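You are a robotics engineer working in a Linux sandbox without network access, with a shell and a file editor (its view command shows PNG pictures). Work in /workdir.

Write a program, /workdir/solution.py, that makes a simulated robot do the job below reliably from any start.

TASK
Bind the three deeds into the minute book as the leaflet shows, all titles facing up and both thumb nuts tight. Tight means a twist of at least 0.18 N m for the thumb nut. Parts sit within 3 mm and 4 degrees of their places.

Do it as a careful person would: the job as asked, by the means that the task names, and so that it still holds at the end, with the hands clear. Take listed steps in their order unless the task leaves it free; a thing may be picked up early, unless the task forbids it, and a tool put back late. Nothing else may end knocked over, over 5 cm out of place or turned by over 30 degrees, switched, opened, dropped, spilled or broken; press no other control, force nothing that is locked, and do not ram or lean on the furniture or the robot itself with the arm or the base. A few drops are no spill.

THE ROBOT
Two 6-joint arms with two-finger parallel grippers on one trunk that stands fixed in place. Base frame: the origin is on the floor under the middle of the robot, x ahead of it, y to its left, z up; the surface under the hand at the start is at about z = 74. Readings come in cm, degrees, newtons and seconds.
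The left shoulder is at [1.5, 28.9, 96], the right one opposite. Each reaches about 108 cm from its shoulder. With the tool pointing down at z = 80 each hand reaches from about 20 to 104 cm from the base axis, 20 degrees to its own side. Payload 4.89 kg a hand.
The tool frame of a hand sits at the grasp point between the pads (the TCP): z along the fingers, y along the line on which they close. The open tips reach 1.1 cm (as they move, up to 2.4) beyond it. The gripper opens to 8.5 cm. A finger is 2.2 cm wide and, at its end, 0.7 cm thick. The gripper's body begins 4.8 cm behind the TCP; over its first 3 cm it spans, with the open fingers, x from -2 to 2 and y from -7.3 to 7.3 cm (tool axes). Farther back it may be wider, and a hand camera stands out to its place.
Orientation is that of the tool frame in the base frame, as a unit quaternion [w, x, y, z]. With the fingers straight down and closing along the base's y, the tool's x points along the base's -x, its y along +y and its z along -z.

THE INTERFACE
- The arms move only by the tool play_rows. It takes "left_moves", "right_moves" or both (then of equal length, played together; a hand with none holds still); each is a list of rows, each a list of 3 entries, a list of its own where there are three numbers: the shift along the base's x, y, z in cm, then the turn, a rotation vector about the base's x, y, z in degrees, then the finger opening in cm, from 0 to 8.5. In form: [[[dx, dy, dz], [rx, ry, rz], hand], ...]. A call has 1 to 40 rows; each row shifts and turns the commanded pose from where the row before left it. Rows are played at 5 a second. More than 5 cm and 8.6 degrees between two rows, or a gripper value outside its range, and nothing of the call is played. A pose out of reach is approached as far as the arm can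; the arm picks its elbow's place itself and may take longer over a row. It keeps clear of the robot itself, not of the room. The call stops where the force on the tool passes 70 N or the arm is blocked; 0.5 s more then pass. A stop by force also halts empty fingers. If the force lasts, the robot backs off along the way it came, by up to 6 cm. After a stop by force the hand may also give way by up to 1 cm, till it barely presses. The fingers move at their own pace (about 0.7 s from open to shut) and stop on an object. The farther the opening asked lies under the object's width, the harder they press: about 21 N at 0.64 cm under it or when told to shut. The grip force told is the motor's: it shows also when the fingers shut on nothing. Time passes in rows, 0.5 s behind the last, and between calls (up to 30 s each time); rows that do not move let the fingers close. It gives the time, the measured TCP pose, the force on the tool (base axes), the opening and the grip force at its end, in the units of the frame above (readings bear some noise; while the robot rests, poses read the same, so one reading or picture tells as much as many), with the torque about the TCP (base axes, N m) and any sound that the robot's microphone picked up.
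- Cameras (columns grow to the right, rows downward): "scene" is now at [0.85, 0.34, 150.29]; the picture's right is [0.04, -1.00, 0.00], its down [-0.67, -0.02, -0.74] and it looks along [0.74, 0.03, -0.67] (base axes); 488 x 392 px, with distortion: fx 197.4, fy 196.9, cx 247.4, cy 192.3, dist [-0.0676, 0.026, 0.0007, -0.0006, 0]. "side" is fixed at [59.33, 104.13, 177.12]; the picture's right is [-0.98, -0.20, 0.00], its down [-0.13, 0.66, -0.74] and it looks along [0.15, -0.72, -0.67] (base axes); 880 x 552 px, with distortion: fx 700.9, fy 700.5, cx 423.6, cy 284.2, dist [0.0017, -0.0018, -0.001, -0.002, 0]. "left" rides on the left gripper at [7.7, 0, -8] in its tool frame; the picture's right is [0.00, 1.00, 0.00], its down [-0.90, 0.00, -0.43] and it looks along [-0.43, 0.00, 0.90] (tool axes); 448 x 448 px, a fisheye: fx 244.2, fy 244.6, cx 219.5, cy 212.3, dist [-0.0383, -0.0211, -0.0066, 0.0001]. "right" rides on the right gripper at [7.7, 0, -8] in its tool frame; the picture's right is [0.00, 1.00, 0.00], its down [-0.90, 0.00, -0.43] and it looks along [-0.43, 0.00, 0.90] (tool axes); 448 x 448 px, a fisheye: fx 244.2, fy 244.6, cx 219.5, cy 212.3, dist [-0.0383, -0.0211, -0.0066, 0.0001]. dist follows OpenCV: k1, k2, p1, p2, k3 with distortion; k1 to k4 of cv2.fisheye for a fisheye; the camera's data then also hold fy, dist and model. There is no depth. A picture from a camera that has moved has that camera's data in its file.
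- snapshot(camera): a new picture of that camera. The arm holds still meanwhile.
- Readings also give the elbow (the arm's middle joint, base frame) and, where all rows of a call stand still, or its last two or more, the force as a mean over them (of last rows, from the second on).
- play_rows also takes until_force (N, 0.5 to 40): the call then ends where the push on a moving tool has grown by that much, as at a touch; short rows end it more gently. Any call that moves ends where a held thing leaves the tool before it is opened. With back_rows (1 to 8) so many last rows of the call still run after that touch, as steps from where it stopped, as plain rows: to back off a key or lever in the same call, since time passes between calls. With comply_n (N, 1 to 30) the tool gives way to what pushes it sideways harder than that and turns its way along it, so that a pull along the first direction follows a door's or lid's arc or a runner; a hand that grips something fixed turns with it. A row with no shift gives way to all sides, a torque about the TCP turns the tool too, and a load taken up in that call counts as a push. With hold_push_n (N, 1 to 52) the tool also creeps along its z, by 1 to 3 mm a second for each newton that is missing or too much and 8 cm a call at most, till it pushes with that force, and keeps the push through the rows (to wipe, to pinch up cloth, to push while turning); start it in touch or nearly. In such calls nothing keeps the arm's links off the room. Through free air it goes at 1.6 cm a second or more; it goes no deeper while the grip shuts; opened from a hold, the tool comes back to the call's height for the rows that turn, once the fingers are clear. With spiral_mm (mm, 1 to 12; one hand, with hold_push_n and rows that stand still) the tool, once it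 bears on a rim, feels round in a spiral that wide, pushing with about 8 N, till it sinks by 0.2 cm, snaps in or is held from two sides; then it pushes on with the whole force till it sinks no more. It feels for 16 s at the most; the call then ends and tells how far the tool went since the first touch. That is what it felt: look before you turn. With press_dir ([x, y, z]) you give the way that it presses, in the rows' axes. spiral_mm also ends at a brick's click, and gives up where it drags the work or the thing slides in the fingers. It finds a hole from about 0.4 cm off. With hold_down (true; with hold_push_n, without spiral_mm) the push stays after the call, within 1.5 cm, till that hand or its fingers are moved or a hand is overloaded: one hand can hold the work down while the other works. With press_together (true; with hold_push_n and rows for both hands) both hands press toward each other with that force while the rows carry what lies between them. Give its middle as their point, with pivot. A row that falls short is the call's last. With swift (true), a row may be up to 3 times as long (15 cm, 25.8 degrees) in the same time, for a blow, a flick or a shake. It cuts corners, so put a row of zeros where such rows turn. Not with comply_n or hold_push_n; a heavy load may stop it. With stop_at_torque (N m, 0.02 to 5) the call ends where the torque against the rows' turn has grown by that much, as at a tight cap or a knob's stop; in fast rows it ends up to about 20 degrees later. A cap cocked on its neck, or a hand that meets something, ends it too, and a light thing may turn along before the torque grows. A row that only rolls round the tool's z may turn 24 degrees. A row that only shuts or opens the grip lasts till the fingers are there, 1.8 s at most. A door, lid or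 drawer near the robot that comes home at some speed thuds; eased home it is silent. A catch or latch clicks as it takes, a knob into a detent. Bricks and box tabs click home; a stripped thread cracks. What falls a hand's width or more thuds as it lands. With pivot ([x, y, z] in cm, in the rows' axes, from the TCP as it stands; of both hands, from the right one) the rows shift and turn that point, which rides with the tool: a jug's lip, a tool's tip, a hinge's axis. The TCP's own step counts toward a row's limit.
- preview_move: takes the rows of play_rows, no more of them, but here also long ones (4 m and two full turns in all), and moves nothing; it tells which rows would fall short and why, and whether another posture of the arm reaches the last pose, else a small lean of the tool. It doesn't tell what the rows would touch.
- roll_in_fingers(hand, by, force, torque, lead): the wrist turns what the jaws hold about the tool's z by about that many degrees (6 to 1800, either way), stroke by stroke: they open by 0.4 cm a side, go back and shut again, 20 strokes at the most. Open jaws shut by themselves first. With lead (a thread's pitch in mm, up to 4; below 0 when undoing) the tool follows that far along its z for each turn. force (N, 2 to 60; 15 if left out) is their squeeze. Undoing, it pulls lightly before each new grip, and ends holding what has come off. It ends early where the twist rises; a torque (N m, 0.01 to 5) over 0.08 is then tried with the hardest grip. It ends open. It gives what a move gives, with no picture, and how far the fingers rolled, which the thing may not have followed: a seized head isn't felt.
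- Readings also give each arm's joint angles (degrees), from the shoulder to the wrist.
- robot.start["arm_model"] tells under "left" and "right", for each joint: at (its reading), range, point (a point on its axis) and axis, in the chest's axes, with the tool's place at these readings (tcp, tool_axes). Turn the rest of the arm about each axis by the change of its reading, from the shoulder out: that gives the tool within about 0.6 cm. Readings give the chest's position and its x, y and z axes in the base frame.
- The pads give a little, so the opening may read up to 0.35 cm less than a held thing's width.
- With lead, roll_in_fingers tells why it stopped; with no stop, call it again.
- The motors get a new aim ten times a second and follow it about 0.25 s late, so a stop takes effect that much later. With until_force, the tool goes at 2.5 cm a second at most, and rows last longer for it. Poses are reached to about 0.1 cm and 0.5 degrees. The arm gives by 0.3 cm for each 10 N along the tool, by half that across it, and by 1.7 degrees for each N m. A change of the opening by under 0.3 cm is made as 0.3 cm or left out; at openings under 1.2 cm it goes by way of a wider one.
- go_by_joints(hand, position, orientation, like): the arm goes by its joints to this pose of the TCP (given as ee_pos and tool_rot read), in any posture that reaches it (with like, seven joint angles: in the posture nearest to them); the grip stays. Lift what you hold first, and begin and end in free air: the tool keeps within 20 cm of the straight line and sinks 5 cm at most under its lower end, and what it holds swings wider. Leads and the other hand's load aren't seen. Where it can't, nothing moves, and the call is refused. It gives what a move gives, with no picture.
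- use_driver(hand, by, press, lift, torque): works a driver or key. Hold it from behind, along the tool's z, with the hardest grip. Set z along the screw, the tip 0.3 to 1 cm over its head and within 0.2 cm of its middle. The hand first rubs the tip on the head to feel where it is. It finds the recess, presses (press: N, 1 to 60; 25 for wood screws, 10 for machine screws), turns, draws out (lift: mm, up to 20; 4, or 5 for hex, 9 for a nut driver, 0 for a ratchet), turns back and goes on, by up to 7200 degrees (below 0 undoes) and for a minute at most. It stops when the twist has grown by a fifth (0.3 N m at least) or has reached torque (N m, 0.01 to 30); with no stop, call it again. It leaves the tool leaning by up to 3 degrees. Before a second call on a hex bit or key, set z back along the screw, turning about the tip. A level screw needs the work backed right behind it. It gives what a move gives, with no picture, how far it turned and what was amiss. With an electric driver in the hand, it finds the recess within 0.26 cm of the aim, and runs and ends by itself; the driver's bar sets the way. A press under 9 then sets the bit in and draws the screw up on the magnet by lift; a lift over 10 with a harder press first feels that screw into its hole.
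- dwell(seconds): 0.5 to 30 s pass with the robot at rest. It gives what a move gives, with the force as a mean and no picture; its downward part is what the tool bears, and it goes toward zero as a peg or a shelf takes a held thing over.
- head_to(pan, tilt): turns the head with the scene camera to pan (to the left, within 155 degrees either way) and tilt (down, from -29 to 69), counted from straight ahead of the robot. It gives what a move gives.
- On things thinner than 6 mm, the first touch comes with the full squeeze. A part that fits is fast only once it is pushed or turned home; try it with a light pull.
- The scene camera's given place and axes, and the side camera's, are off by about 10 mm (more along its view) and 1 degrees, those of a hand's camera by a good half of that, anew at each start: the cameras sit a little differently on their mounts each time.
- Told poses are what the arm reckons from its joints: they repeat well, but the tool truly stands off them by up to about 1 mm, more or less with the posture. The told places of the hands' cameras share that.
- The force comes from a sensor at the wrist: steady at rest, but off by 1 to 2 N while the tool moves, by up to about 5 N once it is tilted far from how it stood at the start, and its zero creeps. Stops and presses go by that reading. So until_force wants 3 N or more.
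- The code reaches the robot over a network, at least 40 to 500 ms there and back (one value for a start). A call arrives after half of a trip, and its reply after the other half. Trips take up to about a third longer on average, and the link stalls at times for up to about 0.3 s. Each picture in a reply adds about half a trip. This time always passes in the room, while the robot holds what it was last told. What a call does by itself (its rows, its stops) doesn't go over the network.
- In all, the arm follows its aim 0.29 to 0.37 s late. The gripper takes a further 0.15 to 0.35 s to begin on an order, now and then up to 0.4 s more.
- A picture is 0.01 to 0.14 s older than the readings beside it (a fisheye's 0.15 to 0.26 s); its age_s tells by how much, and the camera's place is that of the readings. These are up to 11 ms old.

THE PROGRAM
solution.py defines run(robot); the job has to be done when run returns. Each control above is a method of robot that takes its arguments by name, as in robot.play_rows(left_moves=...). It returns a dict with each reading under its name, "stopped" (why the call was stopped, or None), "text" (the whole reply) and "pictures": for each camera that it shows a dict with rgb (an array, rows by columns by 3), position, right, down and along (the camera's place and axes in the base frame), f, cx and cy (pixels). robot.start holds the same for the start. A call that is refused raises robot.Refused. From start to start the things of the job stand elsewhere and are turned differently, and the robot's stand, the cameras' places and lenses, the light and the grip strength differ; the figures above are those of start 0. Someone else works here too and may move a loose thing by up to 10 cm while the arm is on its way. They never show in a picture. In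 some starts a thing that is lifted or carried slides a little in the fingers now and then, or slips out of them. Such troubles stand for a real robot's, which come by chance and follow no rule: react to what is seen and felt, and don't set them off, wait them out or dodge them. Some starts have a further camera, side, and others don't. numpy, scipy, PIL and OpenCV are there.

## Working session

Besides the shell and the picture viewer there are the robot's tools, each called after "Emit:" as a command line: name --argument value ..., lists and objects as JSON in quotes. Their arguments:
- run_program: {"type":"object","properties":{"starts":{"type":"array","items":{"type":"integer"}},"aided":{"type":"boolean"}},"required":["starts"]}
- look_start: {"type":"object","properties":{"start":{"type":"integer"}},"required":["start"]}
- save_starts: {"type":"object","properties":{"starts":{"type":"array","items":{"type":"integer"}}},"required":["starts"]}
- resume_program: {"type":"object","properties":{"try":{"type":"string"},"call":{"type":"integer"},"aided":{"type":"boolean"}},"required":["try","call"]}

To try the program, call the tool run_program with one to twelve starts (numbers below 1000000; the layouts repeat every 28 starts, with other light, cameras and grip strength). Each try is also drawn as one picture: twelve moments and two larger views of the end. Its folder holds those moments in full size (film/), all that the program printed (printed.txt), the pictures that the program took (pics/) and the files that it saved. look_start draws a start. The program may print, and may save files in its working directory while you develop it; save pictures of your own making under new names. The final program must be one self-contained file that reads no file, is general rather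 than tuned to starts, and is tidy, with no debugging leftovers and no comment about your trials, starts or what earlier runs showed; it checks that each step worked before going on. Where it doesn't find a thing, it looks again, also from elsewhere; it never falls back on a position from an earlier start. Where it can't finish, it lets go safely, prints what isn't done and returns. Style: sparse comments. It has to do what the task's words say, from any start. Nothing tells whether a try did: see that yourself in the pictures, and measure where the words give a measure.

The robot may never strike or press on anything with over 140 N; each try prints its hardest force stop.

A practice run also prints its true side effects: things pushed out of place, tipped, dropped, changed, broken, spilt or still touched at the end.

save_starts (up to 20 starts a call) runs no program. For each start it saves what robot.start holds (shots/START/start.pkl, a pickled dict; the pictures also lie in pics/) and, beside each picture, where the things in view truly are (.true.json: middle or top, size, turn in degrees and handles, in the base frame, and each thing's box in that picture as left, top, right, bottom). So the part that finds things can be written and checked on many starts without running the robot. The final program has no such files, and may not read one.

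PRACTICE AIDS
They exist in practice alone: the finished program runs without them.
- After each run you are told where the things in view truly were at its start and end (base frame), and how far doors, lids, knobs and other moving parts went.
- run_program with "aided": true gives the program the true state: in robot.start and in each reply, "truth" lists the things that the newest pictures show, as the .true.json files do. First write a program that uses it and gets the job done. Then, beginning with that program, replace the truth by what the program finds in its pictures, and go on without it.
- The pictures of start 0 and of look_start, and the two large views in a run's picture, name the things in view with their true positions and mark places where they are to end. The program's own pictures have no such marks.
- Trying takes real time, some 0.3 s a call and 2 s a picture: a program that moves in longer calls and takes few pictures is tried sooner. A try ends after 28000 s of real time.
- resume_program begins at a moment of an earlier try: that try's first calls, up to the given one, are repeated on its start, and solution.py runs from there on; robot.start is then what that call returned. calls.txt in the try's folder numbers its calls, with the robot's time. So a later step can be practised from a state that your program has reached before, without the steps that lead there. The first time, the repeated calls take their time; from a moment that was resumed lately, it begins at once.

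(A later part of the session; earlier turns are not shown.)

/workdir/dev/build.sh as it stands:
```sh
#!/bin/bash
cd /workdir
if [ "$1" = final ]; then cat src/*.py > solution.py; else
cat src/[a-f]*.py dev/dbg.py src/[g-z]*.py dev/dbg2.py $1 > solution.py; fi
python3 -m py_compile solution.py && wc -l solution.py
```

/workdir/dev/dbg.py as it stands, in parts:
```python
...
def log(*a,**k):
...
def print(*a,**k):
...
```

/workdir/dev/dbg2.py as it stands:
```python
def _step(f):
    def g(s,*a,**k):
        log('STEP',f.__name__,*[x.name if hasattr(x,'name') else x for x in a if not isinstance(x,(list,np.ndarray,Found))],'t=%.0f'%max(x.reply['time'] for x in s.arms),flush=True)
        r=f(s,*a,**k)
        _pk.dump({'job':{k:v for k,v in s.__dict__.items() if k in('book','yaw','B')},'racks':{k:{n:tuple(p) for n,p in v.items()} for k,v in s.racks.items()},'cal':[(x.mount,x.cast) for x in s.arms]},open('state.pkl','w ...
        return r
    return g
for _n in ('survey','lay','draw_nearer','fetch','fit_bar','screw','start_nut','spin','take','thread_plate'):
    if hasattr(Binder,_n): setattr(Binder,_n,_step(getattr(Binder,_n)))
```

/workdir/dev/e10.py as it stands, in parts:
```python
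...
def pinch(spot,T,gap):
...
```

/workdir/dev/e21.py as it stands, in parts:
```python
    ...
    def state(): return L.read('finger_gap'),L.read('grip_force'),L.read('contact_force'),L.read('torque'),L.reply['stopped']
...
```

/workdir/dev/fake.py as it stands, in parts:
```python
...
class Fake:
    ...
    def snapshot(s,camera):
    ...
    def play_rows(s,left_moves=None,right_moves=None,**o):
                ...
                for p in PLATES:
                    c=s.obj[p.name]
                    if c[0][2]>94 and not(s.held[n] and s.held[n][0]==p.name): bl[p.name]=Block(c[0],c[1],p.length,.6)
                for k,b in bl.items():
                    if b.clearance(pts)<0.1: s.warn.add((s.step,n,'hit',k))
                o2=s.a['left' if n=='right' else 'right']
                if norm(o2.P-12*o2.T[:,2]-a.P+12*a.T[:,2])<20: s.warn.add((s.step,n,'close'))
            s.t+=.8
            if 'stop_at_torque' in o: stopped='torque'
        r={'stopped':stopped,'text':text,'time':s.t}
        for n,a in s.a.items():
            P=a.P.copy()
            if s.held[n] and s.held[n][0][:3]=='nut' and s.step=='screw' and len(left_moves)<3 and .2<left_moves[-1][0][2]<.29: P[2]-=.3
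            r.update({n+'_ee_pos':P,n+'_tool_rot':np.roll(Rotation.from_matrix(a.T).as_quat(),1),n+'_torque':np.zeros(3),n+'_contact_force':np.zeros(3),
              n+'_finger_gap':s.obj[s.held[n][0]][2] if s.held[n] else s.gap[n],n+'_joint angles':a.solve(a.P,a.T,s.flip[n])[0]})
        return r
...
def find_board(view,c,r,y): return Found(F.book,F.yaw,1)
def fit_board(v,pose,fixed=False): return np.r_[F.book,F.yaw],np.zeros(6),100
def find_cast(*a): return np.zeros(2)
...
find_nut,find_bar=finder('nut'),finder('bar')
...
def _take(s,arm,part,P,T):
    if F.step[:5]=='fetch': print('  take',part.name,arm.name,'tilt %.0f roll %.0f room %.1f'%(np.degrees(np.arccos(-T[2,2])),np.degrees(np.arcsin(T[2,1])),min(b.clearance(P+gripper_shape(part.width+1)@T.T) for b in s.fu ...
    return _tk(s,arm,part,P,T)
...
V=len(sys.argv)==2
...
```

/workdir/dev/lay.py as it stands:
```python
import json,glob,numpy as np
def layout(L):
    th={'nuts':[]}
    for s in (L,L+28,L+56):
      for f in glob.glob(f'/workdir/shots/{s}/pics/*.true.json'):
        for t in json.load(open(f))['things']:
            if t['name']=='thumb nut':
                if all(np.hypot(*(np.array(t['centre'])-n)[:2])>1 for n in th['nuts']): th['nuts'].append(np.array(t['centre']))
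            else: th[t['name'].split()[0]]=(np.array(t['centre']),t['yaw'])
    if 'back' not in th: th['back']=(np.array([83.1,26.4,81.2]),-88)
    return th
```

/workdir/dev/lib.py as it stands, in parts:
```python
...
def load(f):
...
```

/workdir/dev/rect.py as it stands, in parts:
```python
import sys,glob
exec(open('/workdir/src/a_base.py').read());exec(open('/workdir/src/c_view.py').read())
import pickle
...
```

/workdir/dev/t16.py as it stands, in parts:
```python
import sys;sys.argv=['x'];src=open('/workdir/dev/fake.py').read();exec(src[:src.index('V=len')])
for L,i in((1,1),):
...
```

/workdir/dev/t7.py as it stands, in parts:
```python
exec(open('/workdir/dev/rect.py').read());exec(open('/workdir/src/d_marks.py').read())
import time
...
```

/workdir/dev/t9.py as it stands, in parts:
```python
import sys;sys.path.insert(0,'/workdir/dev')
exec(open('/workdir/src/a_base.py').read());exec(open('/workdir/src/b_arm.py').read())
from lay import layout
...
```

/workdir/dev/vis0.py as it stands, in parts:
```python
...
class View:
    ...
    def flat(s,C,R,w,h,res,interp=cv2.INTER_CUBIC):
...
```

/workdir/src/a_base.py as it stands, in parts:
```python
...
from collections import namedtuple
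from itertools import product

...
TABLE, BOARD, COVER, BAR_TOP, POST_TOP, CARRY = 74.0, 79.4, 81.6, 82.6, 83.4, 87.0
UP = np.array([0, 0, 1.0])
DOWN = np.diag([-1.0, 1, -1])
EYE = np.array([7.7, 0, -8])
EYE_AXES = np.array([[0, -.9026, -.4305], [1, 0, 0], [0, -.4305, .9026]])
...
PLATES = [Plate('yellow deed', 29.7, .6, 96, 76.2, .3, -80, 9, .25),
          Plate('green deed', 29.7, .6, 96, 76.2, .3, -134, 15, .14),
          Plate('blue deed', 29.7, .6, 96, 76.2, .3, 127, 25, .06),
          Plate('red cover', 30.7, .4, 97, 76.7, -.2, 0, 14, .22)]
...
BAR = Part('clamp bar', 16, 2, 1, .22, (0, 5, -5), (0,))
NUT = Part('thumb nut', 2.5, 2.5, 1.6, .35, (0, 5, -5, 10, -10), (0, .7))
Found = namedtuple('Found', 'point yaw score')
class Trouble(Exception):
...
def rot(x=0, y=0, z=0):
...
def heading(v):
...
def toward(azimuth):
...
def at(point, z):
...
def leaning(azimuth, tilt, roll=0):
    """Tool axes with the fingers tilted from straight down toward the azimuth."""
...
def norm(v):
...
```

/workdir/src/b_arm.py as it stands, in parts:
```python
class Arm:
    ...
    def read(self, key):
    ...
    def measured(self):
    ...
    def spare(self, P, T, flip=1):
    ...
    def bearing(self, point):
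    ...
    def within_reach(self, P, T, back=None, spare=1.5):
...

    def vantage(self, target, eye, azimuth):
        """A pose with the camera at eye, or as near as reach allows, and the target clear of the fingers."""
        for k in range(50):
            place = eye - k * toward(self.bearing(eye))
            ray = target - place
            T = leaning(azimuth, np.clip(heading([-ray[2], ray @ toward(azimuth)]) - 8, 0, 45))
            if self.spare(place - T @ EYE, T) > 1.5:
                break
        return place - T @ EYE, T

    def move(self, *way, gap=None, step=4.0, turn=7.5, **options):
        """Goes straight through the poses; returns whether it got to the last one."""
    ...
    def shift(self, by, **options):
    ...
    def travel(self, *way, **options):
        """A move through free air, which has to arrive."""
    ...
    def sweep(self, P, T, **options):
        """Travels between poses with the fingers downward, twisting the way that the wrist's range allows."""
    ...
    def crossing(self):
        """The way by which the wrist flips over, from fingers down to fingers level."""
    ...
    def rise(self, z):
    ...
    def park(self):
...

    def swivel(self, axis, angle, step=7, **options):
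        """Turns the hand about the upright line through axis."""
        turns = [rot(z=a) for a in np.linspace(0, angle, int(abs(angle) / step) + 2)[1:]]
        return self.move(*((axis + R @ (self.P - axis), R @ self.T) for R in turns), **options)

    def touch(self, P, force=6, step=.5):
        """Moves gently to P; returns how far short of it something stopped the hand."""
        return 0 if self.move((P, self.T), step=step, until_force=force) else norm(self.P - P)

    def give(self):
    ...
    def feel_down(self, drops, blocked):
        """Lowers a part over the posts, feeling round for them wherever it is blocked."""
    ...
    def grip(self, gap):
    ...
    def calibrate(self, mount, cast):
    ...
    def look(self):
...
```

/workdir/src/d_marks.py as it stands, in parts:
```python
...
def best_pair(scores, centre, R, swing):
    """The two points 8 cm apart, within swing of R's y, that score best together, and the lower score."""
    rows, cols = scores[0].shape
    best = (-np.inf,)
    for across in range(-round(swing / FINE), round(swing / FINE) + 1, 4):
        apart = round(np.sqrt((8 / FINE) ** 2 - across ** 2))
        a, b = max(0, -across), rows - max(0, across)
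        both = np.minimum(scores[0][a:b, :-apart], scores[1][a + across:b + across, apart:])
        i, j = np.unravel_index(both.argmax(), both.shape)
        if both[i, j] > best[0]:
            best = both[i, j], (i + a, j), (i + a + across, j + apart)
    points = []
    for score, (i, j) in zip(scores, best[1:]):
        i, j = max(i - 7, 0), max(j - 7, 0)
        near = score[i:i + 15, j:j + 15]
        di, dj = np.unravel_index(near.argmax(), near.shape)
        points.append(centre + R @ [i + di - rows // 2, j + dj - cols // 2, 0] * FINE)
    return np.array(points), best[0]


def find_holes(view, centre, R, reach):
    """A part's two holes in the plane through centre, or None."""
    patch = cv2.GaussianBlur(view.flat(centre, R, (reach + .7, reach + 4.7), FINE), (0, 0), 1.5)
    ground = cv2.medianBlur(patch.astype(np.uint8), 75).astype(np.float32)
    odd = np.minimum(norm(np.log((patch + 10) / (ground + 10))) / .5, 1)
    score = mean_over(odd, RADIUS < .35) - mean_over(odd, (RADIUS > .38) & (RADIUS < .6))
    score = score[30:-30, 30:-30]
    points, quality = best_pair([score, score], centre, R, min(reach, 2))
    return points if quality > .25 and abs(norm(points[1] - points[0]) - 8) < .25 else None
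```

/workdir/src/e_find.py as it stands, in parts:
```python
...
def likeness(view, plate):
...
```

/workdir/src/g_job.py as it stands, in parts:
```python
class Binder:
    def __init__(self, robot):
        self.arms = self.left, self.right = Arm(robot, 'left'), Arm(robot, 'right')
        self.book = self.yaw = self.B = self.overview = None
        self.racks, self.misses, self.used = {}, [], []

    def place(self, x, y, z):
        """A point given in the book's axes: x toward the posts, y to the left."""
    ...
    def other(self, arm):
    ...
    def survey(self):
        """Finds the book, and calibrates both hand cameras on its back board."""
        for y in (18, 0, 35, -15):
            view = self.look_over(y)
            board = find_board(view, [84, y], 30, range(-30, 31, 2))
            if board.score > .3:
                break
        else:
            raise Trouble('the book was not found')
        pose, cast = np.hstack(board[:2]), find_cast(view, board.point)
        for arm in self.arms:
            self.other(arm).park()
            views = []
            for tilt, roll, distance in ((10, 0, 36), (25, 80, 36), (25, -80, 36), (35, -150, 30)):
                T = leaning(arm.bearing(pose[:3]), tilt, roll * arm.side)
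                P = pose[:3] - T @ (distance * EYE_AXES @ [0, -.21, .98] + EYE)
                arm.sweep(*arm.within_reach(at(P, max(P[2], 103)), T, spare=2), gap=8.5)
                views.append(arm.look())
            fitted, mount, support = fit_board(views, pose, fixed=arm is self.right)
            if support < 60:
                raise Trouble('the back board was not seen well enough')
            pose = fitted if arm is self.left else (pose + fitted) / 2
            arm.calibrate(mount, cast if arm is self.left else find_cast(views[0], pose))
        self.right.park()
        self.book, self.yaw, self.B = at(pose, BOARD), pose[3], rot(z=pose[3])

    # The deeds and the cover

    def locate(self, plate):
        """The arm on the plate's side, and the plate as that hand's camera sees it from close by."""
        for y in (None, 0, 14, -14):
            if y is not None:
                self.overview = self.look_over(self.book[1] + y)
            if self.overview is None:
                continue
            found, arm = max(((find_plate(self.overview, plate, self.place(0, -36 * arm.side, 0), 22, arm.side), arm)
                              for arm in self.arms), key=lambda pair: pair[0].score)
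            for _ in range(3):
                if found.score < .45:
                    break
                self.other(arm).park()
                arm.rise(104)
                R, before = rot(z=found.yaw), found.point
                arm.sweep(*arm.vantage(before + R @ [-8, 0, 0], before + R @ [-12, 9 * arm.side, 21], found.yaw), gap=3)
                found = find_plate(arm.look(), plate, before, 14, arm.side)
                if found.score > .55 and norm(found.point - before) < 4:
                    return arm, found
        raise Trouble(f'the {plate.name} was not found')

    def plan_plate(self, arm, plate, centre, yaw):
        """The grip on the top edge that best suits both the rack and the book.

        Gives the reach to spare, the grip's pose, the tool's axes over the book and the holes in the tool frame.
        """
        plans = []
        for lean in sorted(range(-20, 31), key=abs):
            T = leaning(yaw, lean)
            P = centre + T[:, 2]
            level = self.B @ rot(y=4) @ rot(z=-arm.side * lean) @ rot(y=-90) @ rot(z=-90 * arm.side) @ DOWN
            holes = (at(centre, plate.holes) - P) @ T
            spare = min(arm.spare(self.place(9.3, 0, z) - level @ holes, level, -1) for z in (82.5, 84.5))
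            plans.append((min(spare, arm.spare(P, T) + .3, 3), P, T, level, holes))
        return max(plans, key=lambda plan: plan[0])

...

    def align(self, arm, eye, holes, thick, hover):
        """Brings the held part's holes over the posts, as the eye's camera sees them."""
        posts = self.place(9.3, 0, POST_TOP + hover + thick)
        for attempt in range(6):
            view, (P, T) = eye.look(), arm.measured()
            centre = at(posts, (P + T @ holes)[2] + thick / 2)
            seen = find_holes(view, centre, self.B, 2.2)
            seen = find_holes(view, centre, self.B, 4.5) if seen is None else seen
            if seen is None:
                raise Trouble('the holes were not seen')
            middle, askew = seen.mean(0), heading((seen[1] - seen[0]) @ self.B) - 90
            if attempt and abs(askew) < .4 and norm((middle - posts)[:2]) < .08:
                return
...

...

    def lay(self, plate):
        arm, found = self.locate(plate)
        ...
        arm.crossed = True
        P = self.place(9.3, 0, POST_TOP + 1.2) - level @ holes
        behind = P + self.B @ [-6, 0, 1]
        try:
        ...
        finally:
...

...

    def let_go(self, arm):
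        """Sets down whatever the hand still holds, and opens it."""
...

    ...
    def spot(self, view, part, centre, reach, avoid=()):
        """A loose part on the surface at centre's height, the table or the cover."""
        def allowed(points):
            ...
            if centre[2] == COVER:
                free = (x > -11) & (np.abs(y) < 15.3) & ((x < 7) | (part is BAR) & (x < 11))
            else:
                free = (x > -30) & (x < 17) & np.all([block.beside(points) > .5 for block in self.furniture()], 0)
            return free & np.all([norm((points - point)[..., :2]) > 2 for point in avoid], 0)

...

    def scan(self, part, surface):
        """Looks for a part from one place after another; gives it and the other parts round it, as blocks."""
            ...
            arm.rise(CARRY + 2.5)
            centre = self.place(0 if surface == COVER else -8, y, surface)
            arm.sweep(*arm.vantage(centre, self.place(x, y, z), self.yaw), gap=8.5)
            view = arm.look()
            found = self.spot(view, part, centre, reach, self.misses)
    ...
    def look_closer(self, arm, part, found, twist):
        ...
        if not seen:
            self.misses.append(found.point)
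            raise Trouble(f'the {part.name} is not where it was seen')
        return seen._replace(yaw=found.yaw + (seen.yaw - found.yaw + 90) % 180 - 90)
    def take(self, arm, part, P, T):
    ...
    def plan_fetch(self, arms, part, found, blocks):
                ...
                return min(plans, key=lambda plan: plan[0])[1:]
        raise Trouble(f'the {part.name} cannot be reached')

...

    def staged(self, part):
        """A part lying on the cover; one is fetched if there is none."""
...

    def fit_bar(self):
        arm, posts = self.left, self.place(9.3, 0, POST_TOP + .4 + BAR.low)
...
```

View /workdir/w/leaf.png

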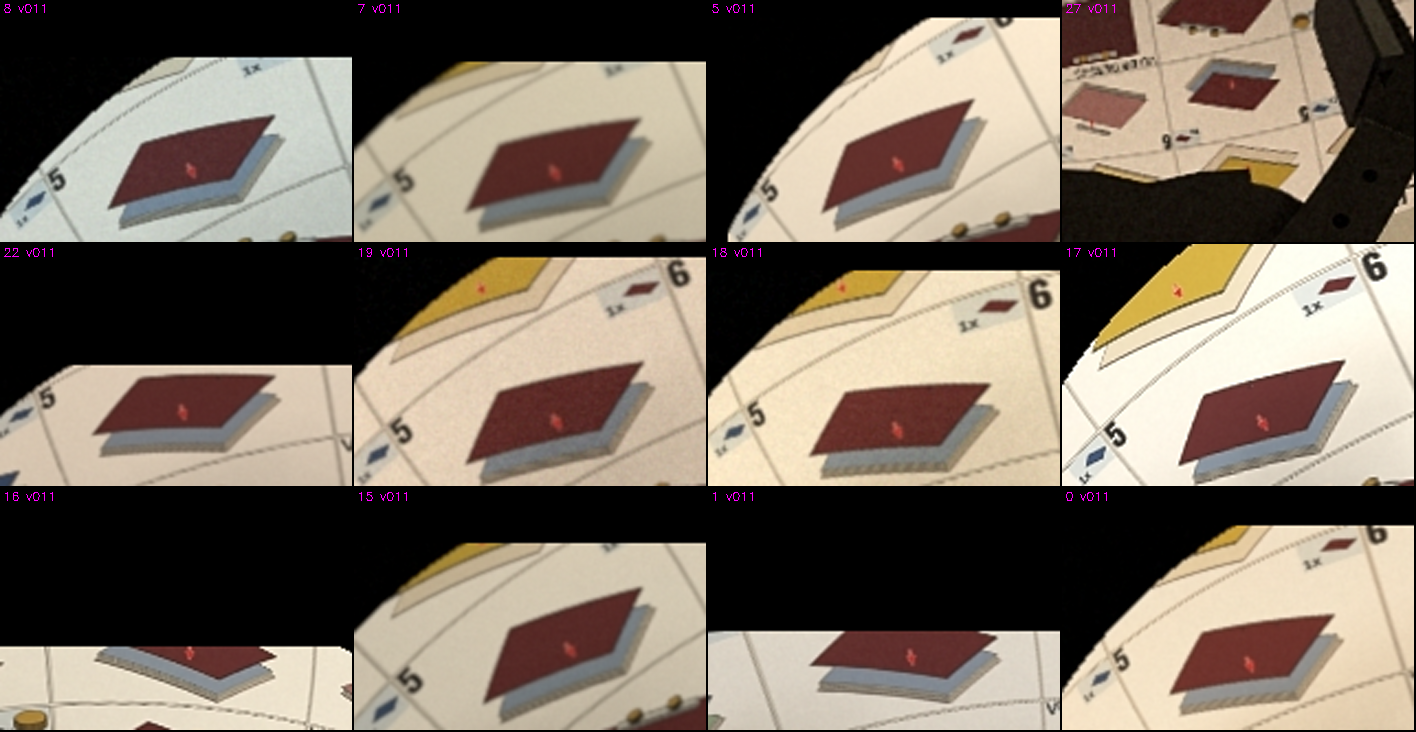

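```bash
cd /workdir/dev; python3 t19.py 025; cd ..; awk '/STEP thread_plate/{c++} c==1' runs/025_start22/printed.txt | head -30 | sed -E 's/^LOOK.*(yellow[^;]*;).*/\1/; s/ g .*//' | cut -c1-170; grep -n -E "find_plate|again|giving" runs/025_start18/printed.txt | cut -c1-160 | head -24
```

```text
 0 |y n 4 feel [-0. 0.] true [-0.  0.2] z83.5 t5 |g n 5 feel [-0.07 -0.04] true [0.1 0.2] z83.3 t5 |b n 4 feel [-0. -0.] true [0.1 0. ] z83.6 t4 |r n18 feel [-0.2  0.06] true [0.2 0.1] z83.3 t5 |c n18 feel [-0.32 -0.03] true [0.1 0.1] z83.7 t5
 1 |y n 4 feel [0. 0.] true [0.1 -0.1] z83.4 t5 |g n14 feel [0.  0.11] true [0.3 -0.1] z83.4 t5 |b n 4 feel [0. -0.] true [0.1 -0.1] z83.5 t4 |r n 4 feel [-0. 0.] true [0.2 -0.1] z83.4 t5 |c n 9 feel [-0.01 0.18] true [-0. -0.2] z83.5 t0
 15 |y n 4 feel [0. 0.] true [0.1 -0. ] z83.6 t5 |g n 5 feel [-0.07 -0.03] true [0.2 -0. ] z83.5 t5 |b n 4 feel [0. 0.] true [0.1 -0.1] z83.5 t4 |r n 4 feel [0. -0.] true [0.2 -0. ] z83.5 t5 |c n 9 feel [-0.01 0.18] true [-0. -0.2] z83.7 t0
 16 |y n11 feel [-0.21 -0. ] true [0.3 0.1] z83.4 t5 |g n 4 feel [0. -0.] true [0.1 0. ] z83.5 t5 |b n15 feel [0.12 0.19] true [0.3 0. ] z83.4 t4 |r n 4 feel [0. 0.] true [0.2 0.1] z83.5 t5 |c n49 feel [-0.27 0.57] true [0.2 -0.1] z83.6 t9
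 17 |y n 4 feel [0. 0.] true [0.2 0. ] z83.4 t4 |g n 9 feel [-0.02 0.18] true [0.2 -0.1] z83.3 t5 |b n 5 feel [-0.07 -0.03] true [0.3 0. ] z83.3 t5 |r n 4 feel [0. -0.] true [0.2 -0.1] z83.4 t5 |c n11 feel [-0.22 0.09] true [0. -0.1] z83.8 t0
 18 |y n 4 feel [0. 0.] true [-0. 0.] z83.5 t4 |g n31 feel [-0.24 -0.1 ] true [0.3 0.1] z83.2 t5
 19 |y n 4 feel [0. 0.] true [0.2 -0.1] z83.2 t5 |g n 4 feel [0. 0.] true [0.1 -0. ] z83.5 t4 |b n10 feel [-0.14 0.13] true [0.2 -0.1] z83.4 t5 |r n 4 feel [0. 0.] true [0.1 0.1] z83.3 t5 |c n10 feel [-0.14 0.13] true [0. -0.1] z83.8 t0
 22 |y n 5 feel [-0.07 -0.04] true [0.1 0.1] z83.2 t5 |g n 4 feel [0. 0.] true [0.2 0. ] z83.4 t5 |b n 4 feel [0. 0.] true [0.1 0.1] z83.3 t5 |r n 4 feel [0. 0.] true [0.1 -0.1] z83.3 t5 |c n 4 feel [0. -0.] true [-0.1 0.1] z83.8 t5
 27
 5
 7 |y n 4 feel [-0. -0.] true [0.1 -0.1] z83.5 t4 |g n 9 feel [0.03 0.08] true [0.2 -0.1] z83.4 t4 |b n 4 feel [-0. -0.] true [0.1 0.1] z83.5 t4 |r n 4 feel [-0. 0.] true [0.1 -0.1] z83.4 t5 |c n 4 feel [-0. -0.] true [-0.2 -0. ] z83.8 t0
 8 |y n 4 feel [-0. 0.] true [0.1 -0. ] z83.4 t4 |g n18 feel [-0.09 -0.04] true [0.2 0.1] z83.4 t4 |b n 4 feel [0. -0.] true [0.1 0.2] z83.4 t5 |r n 4 feel [-0. -0.] true [0.2 0.1] z83.4 t4
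STEP thread_plate right left yellow deed t=90
yellow punched deed [87.9, 16.0, 85.0] y-95.0 t5.0 z[83.8, 86.2];
FIND find_holes [[96.69 11.19 84.81]  [97.39 19.18 84.81]] 0.1s
  t=91 r [78.63 16.82 85.33] dP [ 0.01  0.03 -0.07] dR [-0.1  0.1 -0.1] F [0.1, 1.2, -2.4] M [-0.05, 0.3, -0.05]
yellow punched deed [88.0, 16.0, 84.5] y-95.0 t5.0 z[83.2, 85.7];
FIND find_holes [[96.87 11.14 84.3 ]  [97.61 19.12 84.3 ]] 0.1s
  t=93 r [78.58 16.79 84.73] dP [-0.04 -0.    0.08] dR [-0.2 -0.4 -0. ] F [-0.6, 0.5, -1.1] M [-0.13, -0.06, 0.09]
  t=94 r [78.56 16.76 84.64] dP [ 0.01  0.   -0.01] dR [-0.1  0.3 -0. ] F [0.4, 0.3, -2.6] M [-0.01, 0.26, 0.1]
  t=95 r [78.53 16.72 84.24] dP [-0.02 -0.04 -0.01] dR [-0.1  0.1 -0.1] F [0.9, 0.5, -2.5] M [-0.02, 0.26, 0.05]
  t=96 r [78.51 16.76 83.9 ] dP [-0.04  0.    0.  ] dR [-0.1  0.1 -0.1] F [-1.3, 0.4, -3.2] M [-0.02, 0.17, 0.12]
  t=97 r [78.55 16.74 83.56] dP [ 0.   -0.02  0.01] dR [-0.1  0.1 -0.1] F [-0.3, 0.5, -2.4] M [-0.02, 0.29, 0.08]
  t=99 r [78.53 16.81 83.52] dP [-0.02  0.05 -0.03] dR [-0.   0.3 -0.2] F [0.0, 0.6, -2.2] M [-0.04, -0.09, 0.02]
  t=101 r [74.14 17.19 83.57] dP [0.07 0.03 0.02] dR [-0.1  0.1 -0.1] F [1.0, 1.0, 0.4] M [-0.01, 0.03, -0.02]
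yellow punched deed [87.9, 15.9, 79.7] y-95.0 t0.0 z[79.4, 80.0];
  t=103 l [ 86.14  18.86 107.99] dP [-0.02  0.07 -0.01] dR [-0.1 -0.  -0.1] F [2.0, -0.7, -0.9] M [0.11, 0.2, -0.02]
  t=109 l [ 55.    50.03 112.01] dP [-0.    0.03  0.01] dR [-0.3  0.  -0.3] F [0.0, -0.1, -0.7] M [0.05, -0.02, -0.02]
  t=111 r [ 74.09  17.19 104.04] dP [0.02 0.03 0.04] dR [-0.2  0.3  0. ] F [0.2, 0.4, -0.5] M [-0.06, -0.11, 0.07]
  t=118 r [ 49.97 -28.58 121.83] dP [-0.03  0.02  0.03] dR [ 0.4  0.  -0.2] F [0.2, 0.9, 0.3] M [-0.13, 0.04, 0.03]
  t=120 r [ 54.99 -50.   112.  ] dP [-0.01  0.    0.  ] dR [ 0.1  0.1 -0.2] F [-0.6, -0.1, -0.5] M [0.0, -0.07, 0.01]
STEP lay green deed t=120
FIND find_plate green deed Found(point=([92.09, 43.44, 96.  ]), yaw=(-2.0), score=(0.8698945194018042)) 0.1s
FIND find_plate green deed Found(point=([ 84.16, -46.74,  96.  ]), yaw=(-39.0), score=(0.27125668982866324)) 0.1s
  t=123 l [ 87.89  34.58 109.4 ] dP [0.03 0.   0.02] dR [-0.   0.1  0.1] F [0.3, -0.2, -0.4] M [0.05, 0.03, -0.01]
yellow punched deed [87.9, 15.9, 79.7] y-95.0 t0.0 z[79.4, 80.0];
FIND find_plate green deed Found(point=([92.35, 43.38, 96.  ]), yaw=(-2.0), score=(0.9787731217486122)) 0.1s
STEP draw_nearer left green deed t=123
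  t=125 l [ 91.27  43.43 104.04] dP [-0.08  0.01  0.04] dR [-0.1 -0.1  0.1] F [-0.2, -0.3, -0.1] M [0.04, -0.05, 0.0]
  t=126 l [92.36 43.38 99.5 ] dP [0.01 0.   0.  ] dR [ 0.  -0.1  0.1] F [-0.3, -0.1, 0.1] M [0.02, -0.05, 0.0]
  t=129 l [92.34 43.37 95.02] dP [-0.01 -0.01  0.02] dR [ 0.  -0.1  0.1] F [-0.4, 0.4, 0.1] M [-0.03, -0.05, 0.0]
  t=131 l [92.34 43.36 95.03] dP [-0.01 -0.02  0.03] dR [ 0.  -0.1 -0.1] F [-0.3, 0.4, 0.4] M [-0.03, -0.04, -0.07]
32:FIND find_plate yellow deed Found(point=([80.24, 46.14, 96.  ]), yaw=(-2.0), score=(-0.025805458171483997)) 0.1s
33:FIND find_plate yellow deed Found(point=([ 86.68, -14.08,  96.  ]), yaw=(-11.0), score=(0.8624955380664312)) 0.1s
37:FIND find_plate yellow deed Found(point=([ 86.97, -14.31,  96.  ]), yaw=(-11.5), score=(0.9388101953066545)) 0.1s
68:FIND find_plate green deed Found(point=([82.89, 54.95, 96.  ]), yaw=(-7.5), score=(0.888467882479237)) 0.1s
69:FIND find_plate green deed Found(point=([ 79.73, -37.75,  96.  ]), yaw=(-39.0), score=(0.20876311681427526)) 0.1s
72:FIND find_plate green deed Found(point=([83.1 , 55.07, 96.  ]), yaw=(-8.0), score=(0.970556519087818)) 0.1s
130:FIND find_plate blue deed Found(point=([107.65,  45.58,  96.  ]), yaw=(11.5), score=(-0.14753486896109058)) 0.1s
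131:FIND find_plate blue deed Found(point=([88.43, -5.55, 96.  ]), yaw=(-11.5), score=(0.7974542098191345)) 0.1s
134:FIND find_plate blue deed Found(point=([88.62, -5.49, 96.  ]), yaw=(-9.5), score=(0.48330812439267534)) 0.1s
137:FIND find_plate blue deed Found(point=([88.33, -5.83, 96.  ]), yaw=(-13.0), score=(0.4330479183931424)) 0.1s
141:FIND find_plate blue deed Found(point=([107.54,  45.3 ,  96.  ]), yaw=(12.0), score=(-0.12635634638665416)) 0.1s
142:FIND find_plate blue deed Found(point=([88.35, -5.53, 96.  ]), yaw=(-11.5), score=(0.7958361979919878)) 0.1s
146:FIND find_plate blue deed Found(point=([88.38, -5.85, 96.  ]), yaw=(-13.0), score=(0.46515997491078076)) 0.1s
149:FIND find_plate blue deed Found(point=([88.49, -5.75, 96.  ]), yaw=(-12.5), score=(0.4865001903601877)) 0.1s
152:FIND find_plate blue deed Found(point=([88.46, -5.7 , 96.  ]), yaw=(-12.5), score=(0.525038538448181)) 0.1s
156:FIND find_plate blue deed Found(point=([108.27,  47.09,  96.  ]), yaw=(0.0), score=(-0.1674948371491087)) 0.1s
157:FIND find_plate blue deed Found(point=([88.37, -6.06, 96.  ]), yaw=(-14.0), score=(0.7692901467397618)) 0.1s
161:FIND find_plate blue deed Found(point=([88.52, -5.79, 96.  ]), yaw=(-13.5), score=(0.3328172331145357)) 0.1s
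165:FIND find_plate blue deed Found(point=([107.99,  41.57,  96.  ]), yaw=(6.0), score=(-0.16398138937511253)) 0.1s
166:FIND find_plate blue deed Found(point=([87.86, -5.62, 96.  ]), yaw=(-12.0), score=(0.6687759753043171)) 0.1s
170:FIND find_plate blue deed Found(point=([88.46, -5.82, 96.  ]), yaw=(-12.0), score=(0.42957008164128274)) 0.1s
171:the blue deed was not found; trying again
174:FIND find_plate blue deed Found(point=([107.99,  41.57,  96.  ]), yaw=(6.0), score=(-0.16398138937511253)) 0.1s
175:FIND find_plate blue deed Found(point=([87.86, -5.62, 96.  ]), yaw=(-12.0), score=(0.6687759753043171)) 0.1s
```

```bash
cd /workdir; cp -r src w/src_025; python3 - <<'E'
def sub(f,a,b):
    s=open(f).read();assert s.count(a)==1,(f,a,s.count(a));open(f,'w').write(s.replace(a,b))
def between(f,a,b,new):
    s=open(f).read();i=s.index(a);j=s.index(b,i) if b else len(s);open(f,'w').write(s[:i]+new+s[j:])
sub('src/a_base.py','from itertools','from contextlib import suppress\nfrom itertools')
f='src/b_arm.py'
sub(f,'def vantage(self, target, eye, azimuth):','def vantage(self, target, eye, azimuth, back=None):')
sub(f,'place = eye - k * toward(self.bearing(eye))','place = eye - k * toward(self.bearing(eye) if back is None else back)')
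between(f,'    def swivel(','    def touch(','''    def swivel(self, axis, azimuth, step=7, **options):
        """Turns the hand about the upright line through axis until it leans toward the azimuth."""
        angle = azimuth - heading(self.T[:, 2])
        turns = [rot(z=a) for a in np.linspace(0, angle, int(abs(angle) / step) + 2)[1:]]
        return self.move(*((axis + R @ (self.P - axis), R @ self.T) for R in turns), **options)

''')
f='src/d_marks.py'
sub(f,'max(i - 7, 0), max(j - 7, 0)','max(i - 11, 0), max(j - 11, 0)')
sub(f,'i:i + 15, j:j + 15','i:i + 23, j:j + 23')
sub(f,'- 8) < .25','- 8) < .42')
f='src/g_job.py'
between(f,"        pose, cast = np.hstack(board[:2])","    # The deeds",'''        for arm in self.arms:
            self.other(arm).park()
            views = []
            for tilt, roll, distance in ((10, 0, 36), (25, 80, 36), (25, -80, 36), (35, -150, 30)):
                T = leaning(arm.bearing(board.point), tilt, roll * arm.side)
                P = board.point - T @ (distance * EYE_AXES @ [0, -.21, .98] + EYE)
                arm.sweep(*arm.within_reach(at(P, max(P[2], 103)), T, spare=2), gap=8.5)
                views.append(arm.look())
            fitted, mount = fit_board(views, board, fixed=arm is self.right)
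            if fitted.score < .45:
                raise Trouble('the back board was not seen well enough')
            board = fitted if arm is self.left else Found(*((a + b) / 2 for a, b in zip(board, fitted)))
            arm.calibrate(mount, find_cast(view if arm is self.left else views[0], board.point))
        self.right.park()
        self.book, self.yaw, self.B = board.point, board.yaw, rot(z=board.yaw)

''')
sub(f,"before + R @ [-12, 9 * arm.side, 21], found.yaw), gap=3)","before + R @ [-12, 9 * arm.side, 21], found.yaw, found.yaw), gap=3)")
sub(f,"holes = (at(centre, plate.holes) - P) @ T\n","holes = (at(centre, plate.holes) - P) @ T - SAG * UP @ level\n")
sub(f,"for z in (82.5, 84.5))","for z in (82.2, 84.3))")
sub('src/a_base.py',"UP = np.array","SAG, HOVER = .3, .35\nUP = np.array")
between(f,"    def align(","    def lay(",'''    def align(self, arm, eye, holes, thick):
        """Brings the held part's holes over the posts, as the eye's camera sees them."""
        posts = self.place(9.3, 0, POST_TOP + HOVER + thick)
        for attempt in range(6):
            view, (P, T) = eye.look(), arm.measured()
            centre = at(posts, (P + T @ holes)[2] + thick / 2)
            seen = find_holes(view, centre, self.B, 2.2)
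            seen = find_holes(view, centre, self.B, 4.5) if seen is None else seen
            if seen is None:
                return False
            middle, askew = seen.mean(0), heading((seen[1] - seen[0]) @ self.B) - 90
            if attempt and abs(askew) < .4 and norm((middle - posts)[:2]) < .08:
                break
            R = rot(z=-askew if abs(askew) > .4 else 0)
            if not arm.move((posts + R @ (arm.P - middle), R @ arm.T), step=1):
                return False
        return True

    def thread(self, arm, eye, holes, thick, strain, limit):
        """Lowers the held part over both posts; it is blocked where strain has grown by the limit."""
        for aside in (.6, -.6, 1.2, -1.2):
            aligned = self.align(arm, eye, holes, thick)
            above, free = arm.P + .3 * UP, strain()
            if aligned and arm.feel_down((.8, .4, .35, .35), lambda: strain() - free > limit):
                return
            if arm.read('finger_gap') < .2:
                break
            arm.move((at(arm.P, above[2]), arm.T), (above + self.B @ [-.5, aside, 0], arm.T), step=.5)
        raise Trouble('the holes did not go onto the posts')

''')
between(f,"        P = self.place(9.3, 0, POST_TOP + 1.2) - level @ holes","    def let_go(",'''        P = self.place(9.3, 0, POST_TOP + 1) - level @ holes
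        behind, laid = P + self.B @ [-6, 0, 1], False
        try:
            arm.travel(*arm.crossing())
            arm.travel((behind + 19 * UP, level), (behind, level), step=3, turn=6)
            eye.sweep(*approach, gap=8.5)
            eye.travel(watch)
            arm.travel((P, level), step=2)
            self.thread(arm, eye, holes, plate.thick, lambda: -arm.read('torque') @ self.B[:, 1], .25)
            arm.grip(plate.thick + .6)
            arm.shift(self.B @ [-4.5, 0, 0], step=.5)
        except Trouble as trouble:
            print(f'{trouble}; letting go')
            self.let_go(arm)
        if norm(eye.P - watch[0]) < 1:
            laid = self.shows(eye.look(), plate)
            eye.travel(approach)
        eye.park()
        arm.park()
        if not laid:
            raise Trouble(f'the {plate.name} does not lie on the book')

    def shows(self, view, plate):
        """Whether the plate tops the stack, with both posts through it."""
        def colour(y, z, half):
            return view.flat(self.place(9.3, y, z), self.B, half, .05, likeness(view, plate))

        return colour(0, COVER, (.6, 12)).mean() > .5 and all(colour(y, POST_TOP - .3, (.4, .4)).min() < .5 for y in (-4, 4))

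''')
sub(f,"((x < 7) |","((x < 7.6) |")
sub(f,"(x < 17)","(x < 14)")
sub(f,"""        raise Trouble(f'the {part.name} cannot be reached')""","""        self.misses.append(found.point)
        raise Trouble(f'the {part.name} cannot be reached')""")
sub(f,"    def staged(self, part):",'''    def gather(self):
        """Lays the small parts ready; whatever is still missing is looked for again at its turn."""
        for part in (NUT, NUT, BAR):
            with suppress(Trouble):
                self.attempt(self.fetch, part, tries=3)

    def staged(self, part):''')
between(f,"    def fit_bar(self):",None,'''    def thread_bar(self):
        arm, posts = self.left, self.place(9.3, 0, POST_TOP + HOVER + BAR.low)
        slants = [(self.B @ rot(y=-roll) @ leaning(-90, lean, 180), lean) for roll in range(15) for lean in (45, 40, 50, 55)]
        T, lean = max(slants, key=lambda slant: min(.7, arm.spare(pinch(posts, slant[0], 2), slant[0])))
        found = self.look_closer(arm, BAR, self.staged(BAR), self.yaw + 90)
        U = leaning((found.yaw - self.yaw) % 180 + self.yaw - 180, lean, 180)
        holes = (found.point + .5 * UP - self.take(arm, BAR, pinch(found.point + BAR.low * UP, U, 2), U)) @ U
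        P = self.place(9.3, 0, POST_TOP + 1.2) - T @ holes
        arm.sweep(at(P - 4 * self.B[:, 0], CARRY + 2.5), T)
        try:
            arm.travel((P - 2 * self.B[:, 0], T), (P, T), step=2)
            self.thread(arm, arm, holes, BAR.height, lambda: arm.give()[2], .2)
        except Trouble:
            arm.travel((P - 12 * self.B[:, 0], T))
            raise
        arm.grip(3.2)
        arm.rise(CARRY + 2.5)

    def fit_bar(self):
        """Threads the bar and presses it home with the fingertips; its height shows that the stack lies flat."""
        if not self.barred:
            self.thread_bar()
        arm, top, self.barred = self.left, self.place(9.3, 0, BAR_TOP), True
        T = leaning(arm.bearing(top), 35)
        P = pinch(top, T, 0)
        arm.sweep(P + 4 * UP, T, gap=.1)
        short = arm.touch(P - .6 * UP, force=4, step=.25)
        drops, self.barred = [.35] * int((short - .6) / .35), short > 0
        home = self.barred and arm.feel_down(drops, lambda: arm.give()[2] > .2)
        arm.rise(CARRY + 2.5)
        if not home:
            raise Trouble('the clamp bar is not home')

    def start_nut(self, post, azimuth):
        """Takes a nut from the cover and starts it on the post's thread; gives the post's place as felt."""
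        arm, T = self.left, leaning(azimuth + 20, 35)
        found = self.look_closer(arm, NUT, self.staged(NUT), azimuth + 20)
        held = self.take(arm, NUT, pinch(found.point + NUT.low * UP, T, 2.5), T) - found.point
        arm.sweep(at(post + held, CARRY + 2), T)
        for _ in range(3):
            arm.travel((post + held + UP, T))
            arm.touch(post + held - .1 * UP, force=4, step=.25)
            if arm.read('finger_gap') < 2:
                break
            arm.move((arm.P, T), (arm.P, T), hold_push_n=6, spiral_mm=7, press_dir=[0, 0, -1])
            arm.P, arm.T = arm.measured()
            axis = at(arm.P - held, POST_TOP)
            arm.shift(-.25 * UP)
            arm.swivel(axis, azimuth - 30)
            seated = arm.measured()[0]
            axis = at(axis + seated - arm.P, POST_TOP)
            arm.move((seated + .35 * UP, arm.T))
            if arm.give()[2] < -.25:
                arm.move((seated, arm.T))
                arm.grip(3.3)
                return axis
        arm.travel((self.place(2, 0, CARRY + 1), T))
        raise Trouble('the thumb nut did not catch the thread')

    def spin(self, axis, azimuth, cycles):
        """Runs the nut down by rubbing the open pads along it, each in turn."""
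        T, R = leaning(azimuth, 35), rot(z=azimuth)
        centre = pinch(at(axis, BAR_TOP + .25), T, 2.5) - .1 * R[:, 0]
        orbit = [(centre + R @ [1.15 * np.cos(t), .7 * np.clip(1.6 * np.sin(t), -1, 1), 0], T) for t in np.arange(8) * np.pi / 4]
        self.left.swivel(axis, azimuth)
        self.left.move((centre, T), *orbit * cycles, orbit[0], (centre, T))

    def stroke(self, axis, azimuth):
        """Grips and turns the nut; gives the post's place, bettered by how the hand gave way, and the twist felt."""
        def yielded():
            return arm.T[:, 1] * (arm.give() @ arm.T[:, 1])

        arm, T = self.left, leaning(azimuth + 40, 35)
        arm.swivel(axis, azimuth + 40, gap=3.3)
        arm.move((pinch(at(axis, BAR_TOP + .25), T, 2.5), T))
        if abs(arm.grip(0) - NUT.width) > .3:
            raise Trouble('the thumb nut is not on its post')
        axis = axis + yielded()
        arm.shift(yielded())
        arm.swivel(axis, azimuth - 40, step=4, stop_at_torque=MOST_TWIST)
        axis, twist, stalled = axis + yielded(), arm.read('torque')[2], 'torque' in str(arm.reply['stopped'])
        arm.grip(3.3)
        return axis, MOST_TWIST if stalled else twist - arm.read('torque')[2]

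    def wring(self, axis, azimuth):
        """The last twists, with the fingers shutting on the move, which tightens beyond a weak grip's slip."""
        arm, T = self.left, leaning(azimuth + 40, 35)
        for _ in range(6):
            arm.swivel(axis, azimuth + 40, gap=6.5)
            arm.move((pinch(at(axis, BAR_TOP + .25), T, 2.5), T))
            arm.swivel(axis, azimuth - 40, step=8.1, turn=8.4, gap=0, stop_at_torque=MOST_TWIST)
            strong = arm.read('grip_force') > 28
            arm.grip(3.3)
            if strong:
                break

    def screw(self, y):
        arm, post = self.left, self.place(9.3, y, POST_TOP)
        axis, azimuth, cycles, firm = post, arm.bearing(post), 25, 0
        if find_nut(self.look_down(arm, self.place(-9, 0, 112), at(self.book, COVER)), at(post, 83), .6):
            T = leaning(azimuth, 35)
            arm.sweep(pinch(post + 3 * UP, T, 2.5), T, gap=3.5)
            arm.touch(pinch(post, T, 2.5))
        else:
            axis = self.start_nut(post, azimuth)
        for _ in range(16):
            axis, twist = self.stroke(axis, azimuth)
            firm = firm + 1 if twist > .07 else 0
            if firm == 2 + (cycles > 4):
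                self.wring(axis, azimuth)
                arm.rise(CARRY + 2.5)
                return
            if not firm:
                self.spin(axis, azimuth, cycles)
                cycles = 4
        raise Trouble('the thumb nut did not come tight')

    def attempt(self, step, *arguments, tries=4):
        """Does a step, and starts it anew after a mishap."""
        for left in range(tries)[::-1]:
            try:
                return step(*arguments)
            except (Trouble, self.left.robot.Refused) as trouble:
                print(f'{trouble}; ' + ('trying again' if left else 'no more tries'))
                for arm in self.arms:
                    with suppress(Trouble):
                        self.let_go(arm)
                        arm.park()
        raise Trouble

    def withdraw(self):
        for arm in self.arms:
            arm.park()


def run(robot):
    job = Binder(robot)
    steps = [('find the book', job.survey), *((f'lay the {plate.name}', job.lay, plate) for plate in PLATES),
             ('gather the small parts', job.gather), ('fit the clamp bar', job.fit_bar),
             ('tighten the right nut', job.screw, -4), ('tighten the left nut', job.screw, 4), ('clear the hands', job.withdraw)]
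    for i, (_, *step) in enumerate(steps):
        try:
            job.attempt(*step)
        except Trouble:
            print('Not done:', ', '.join(name for name, *_ in steps[i:]))
            return
    print('The deeds are bound and both nuts are tight.')
''')
sub('src/a_base.py',"SAG, HOVER = .3, .35","SAG, HOVER, MOST_TWIST = .3, .35, .35")
sub(f,"        self.racks, self.misses, self.used = {}, [], []\n","        self.racks, self.misses, self.used, self.barred = {}, [], [], False\n")
sub(f,"""            self.other(arm).park()
            arm.rise(CARRY + 2.5)
            centre = self.place(0 if surface == COVER else -8, y, surface)
            arm.sweep(*arm.vantage(centre, self.place(x, y, z), self.yaw), gap=8.5)
            view = arm.look()
""","""            centre = self.place(0 if surface == COVER else -8, y, surface)
            view = self.look_down(arm, self.place(x, y, z), centre)
""")
sub(f,"    def scan(self","""    def look_down(self, arm, eye, target, twist=None, gap=8.5):
        self.other(arm).park()
        arm.rise(CARRY + 2.5)
        arm.sweep(*arm.vantage(target, eye, self.yaw if twist is None else twist), gap=gap)
        return arm.look()

    def scan(self""")
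sub(f,"""        self.other(arm).park()
        arm.rise(CARRY + 2.5)
        arm.sweep(*arm.vantage(found.point, at(found.point, 98), twist), gap=part.width + 1)
        seen = self.spot(arm.look(), part, found.point, 2)
""","""        view = self.look_down(arm, at(found.point, 98), found.point, twist, part.width + 1)
        seen = self.spot(view, part, found.point, 2)
""")
f='dev/fake.py'
sub(f,"def fit_board(v,pose,fixed=False): return np.r_[F.book,F.yaw],np.zeros(6),100","def fit_board(v,pose,fixed=False): return Found(F.book,F.yaw,1),np.zeros(6)")
sub(f,"len(left_moves)<3 and .2<left_moves[-1][0][2]<.29","len(left_moves)<3 and .3<left_moves[-1][0][2]<.39")
sub(f,"            if 'stop_at_torque' in o: stopped='torque'","            if 'stop_at_torque' in o: stopped='torque'\n            if 'until_force' in o and s.step=='fit_bar' and g==.1: stopped='touch';a.P=a.P+.55*UP")
sub(f,"n+'_torque':np.zeros(3),","n+'_torque':np.zeros(3),n+'_grip_force':21,")
sub(f,"if F.step[:5]=='fetch': print(","if F.step[:5]=='fetch' and V: print(")
f='dev/dbg2.py'
sub(f,"'spin','take','thread_plate')","'spin','take','thread','thread_bar','wring')")
sub(f,"if not isinstance(x,(list,np.ndarray,Found))]","if not isinstance(x,(list,np.ndarray,Found)) and not callable(x)]")
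open(f,'a').write('''
_stroke=Binder.stroke;_wring=Binder.wring
def _nutyaw(s,axis):
    if 'truth' not in s.left.robot.start: return None
    for c in('side','scene'):
        try: r=s.left.robot.snapshot(camera=c)
        except s.left.robot.Refused: continue
        n=[t for t in r.get('truth') or [] if t['name']=='thumb nut' and norm(np.array(t['centre'])-axis)<2]
        if n: return n[0]['yaw'],n[0]['centre']
def _st(s,axis,az):
    r=_stroke(s,axis,az);log('STROKE',r[0],round(r[1],2),_nutyaw(s,axis));return r
def _wr(s,axis,az):
    _wring(s,axis,az);log('WRUNG',_nutyaw(s,axis))
Binder.stroke=_st;Binder.wring=_wr
''')
E
dev/build.sh; python3 dev/fake.py 16; cat > dev/t22.py <<'E'
from lib import *
for s in (0,1,7,15,16,17,19,22):
    run=f'025_start{s}';st=pickle.load(open(f'/workdir/runs/{run}/state.pkl','rb'))['job']
    L=open(f'/workdir/runs/{run}/printed.txt').read().split('\n');go=False
    for l in L:
        if l.startswith('STEP start_nut'): go=True
        if go and l.startswith('LOOK'):
            go=False;v=V(run,int(l[6:9]));r=[find_nut(v,at(st['book']+st['B']@[9.3,y,0],83),.6) for y in(-4,4)]
            print(v.name,[x and round(float(x.score),2) for x in r])
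E
cd dev; python3 t22.py
```

```text
1099 solution.py
== layout 16 2 nuts
    survey 45s cpu 0.1
    lay yellow deed 66s cpu 0.2
    lay green deed 60s cpu 0.4
    lay blue deed 61s cpu 0.2
    lay red cover 61s cpu 0.4
  take thumb nut left tilt 0 roll 0 room 1.4;    fetch thumb nut 22s cpu 1.3
  take thumb nut right tilt 15 roll 0 room 1.4;    fetch thumb nut 28s cpu 1.4
  take clamp bar left tilt 16 roll 5 room 0.6;    fetch clamp bar 29s cpu 0.1
    fetch clamp bar 80s cpu 2.7
    fit_bar 36s cpu 0.1
    screw 112s cpu 0.1
    screw 113s cpu 0.1
    withdraw 5s cpu 0.0
The deeds are bound and both nuts are tight.
t 639 calls 289 pics 43 []
0 v042 [None, None]
0 v044 [0.99, None]
1 v043 [None, None]
1 v045 [1.0, None]
1 v047 [1.0, 0.99]
1 v049 [1.0, 0.99]
1 v051 [1.0, 1.0]
7 v037 [None, None]
7 v039 [1.0, None]
15 v041 [None, None]
15 v043 [1.0, None]
16 v039 [None, None]
16 v041 [1.0, None]
17 v041 [None, None]
17 v043 [0.99, None]
19 v042 [None, None]
19 v044 [1.0, None]
22 v041 [None, None]
22 v043 [1.0, None]
```

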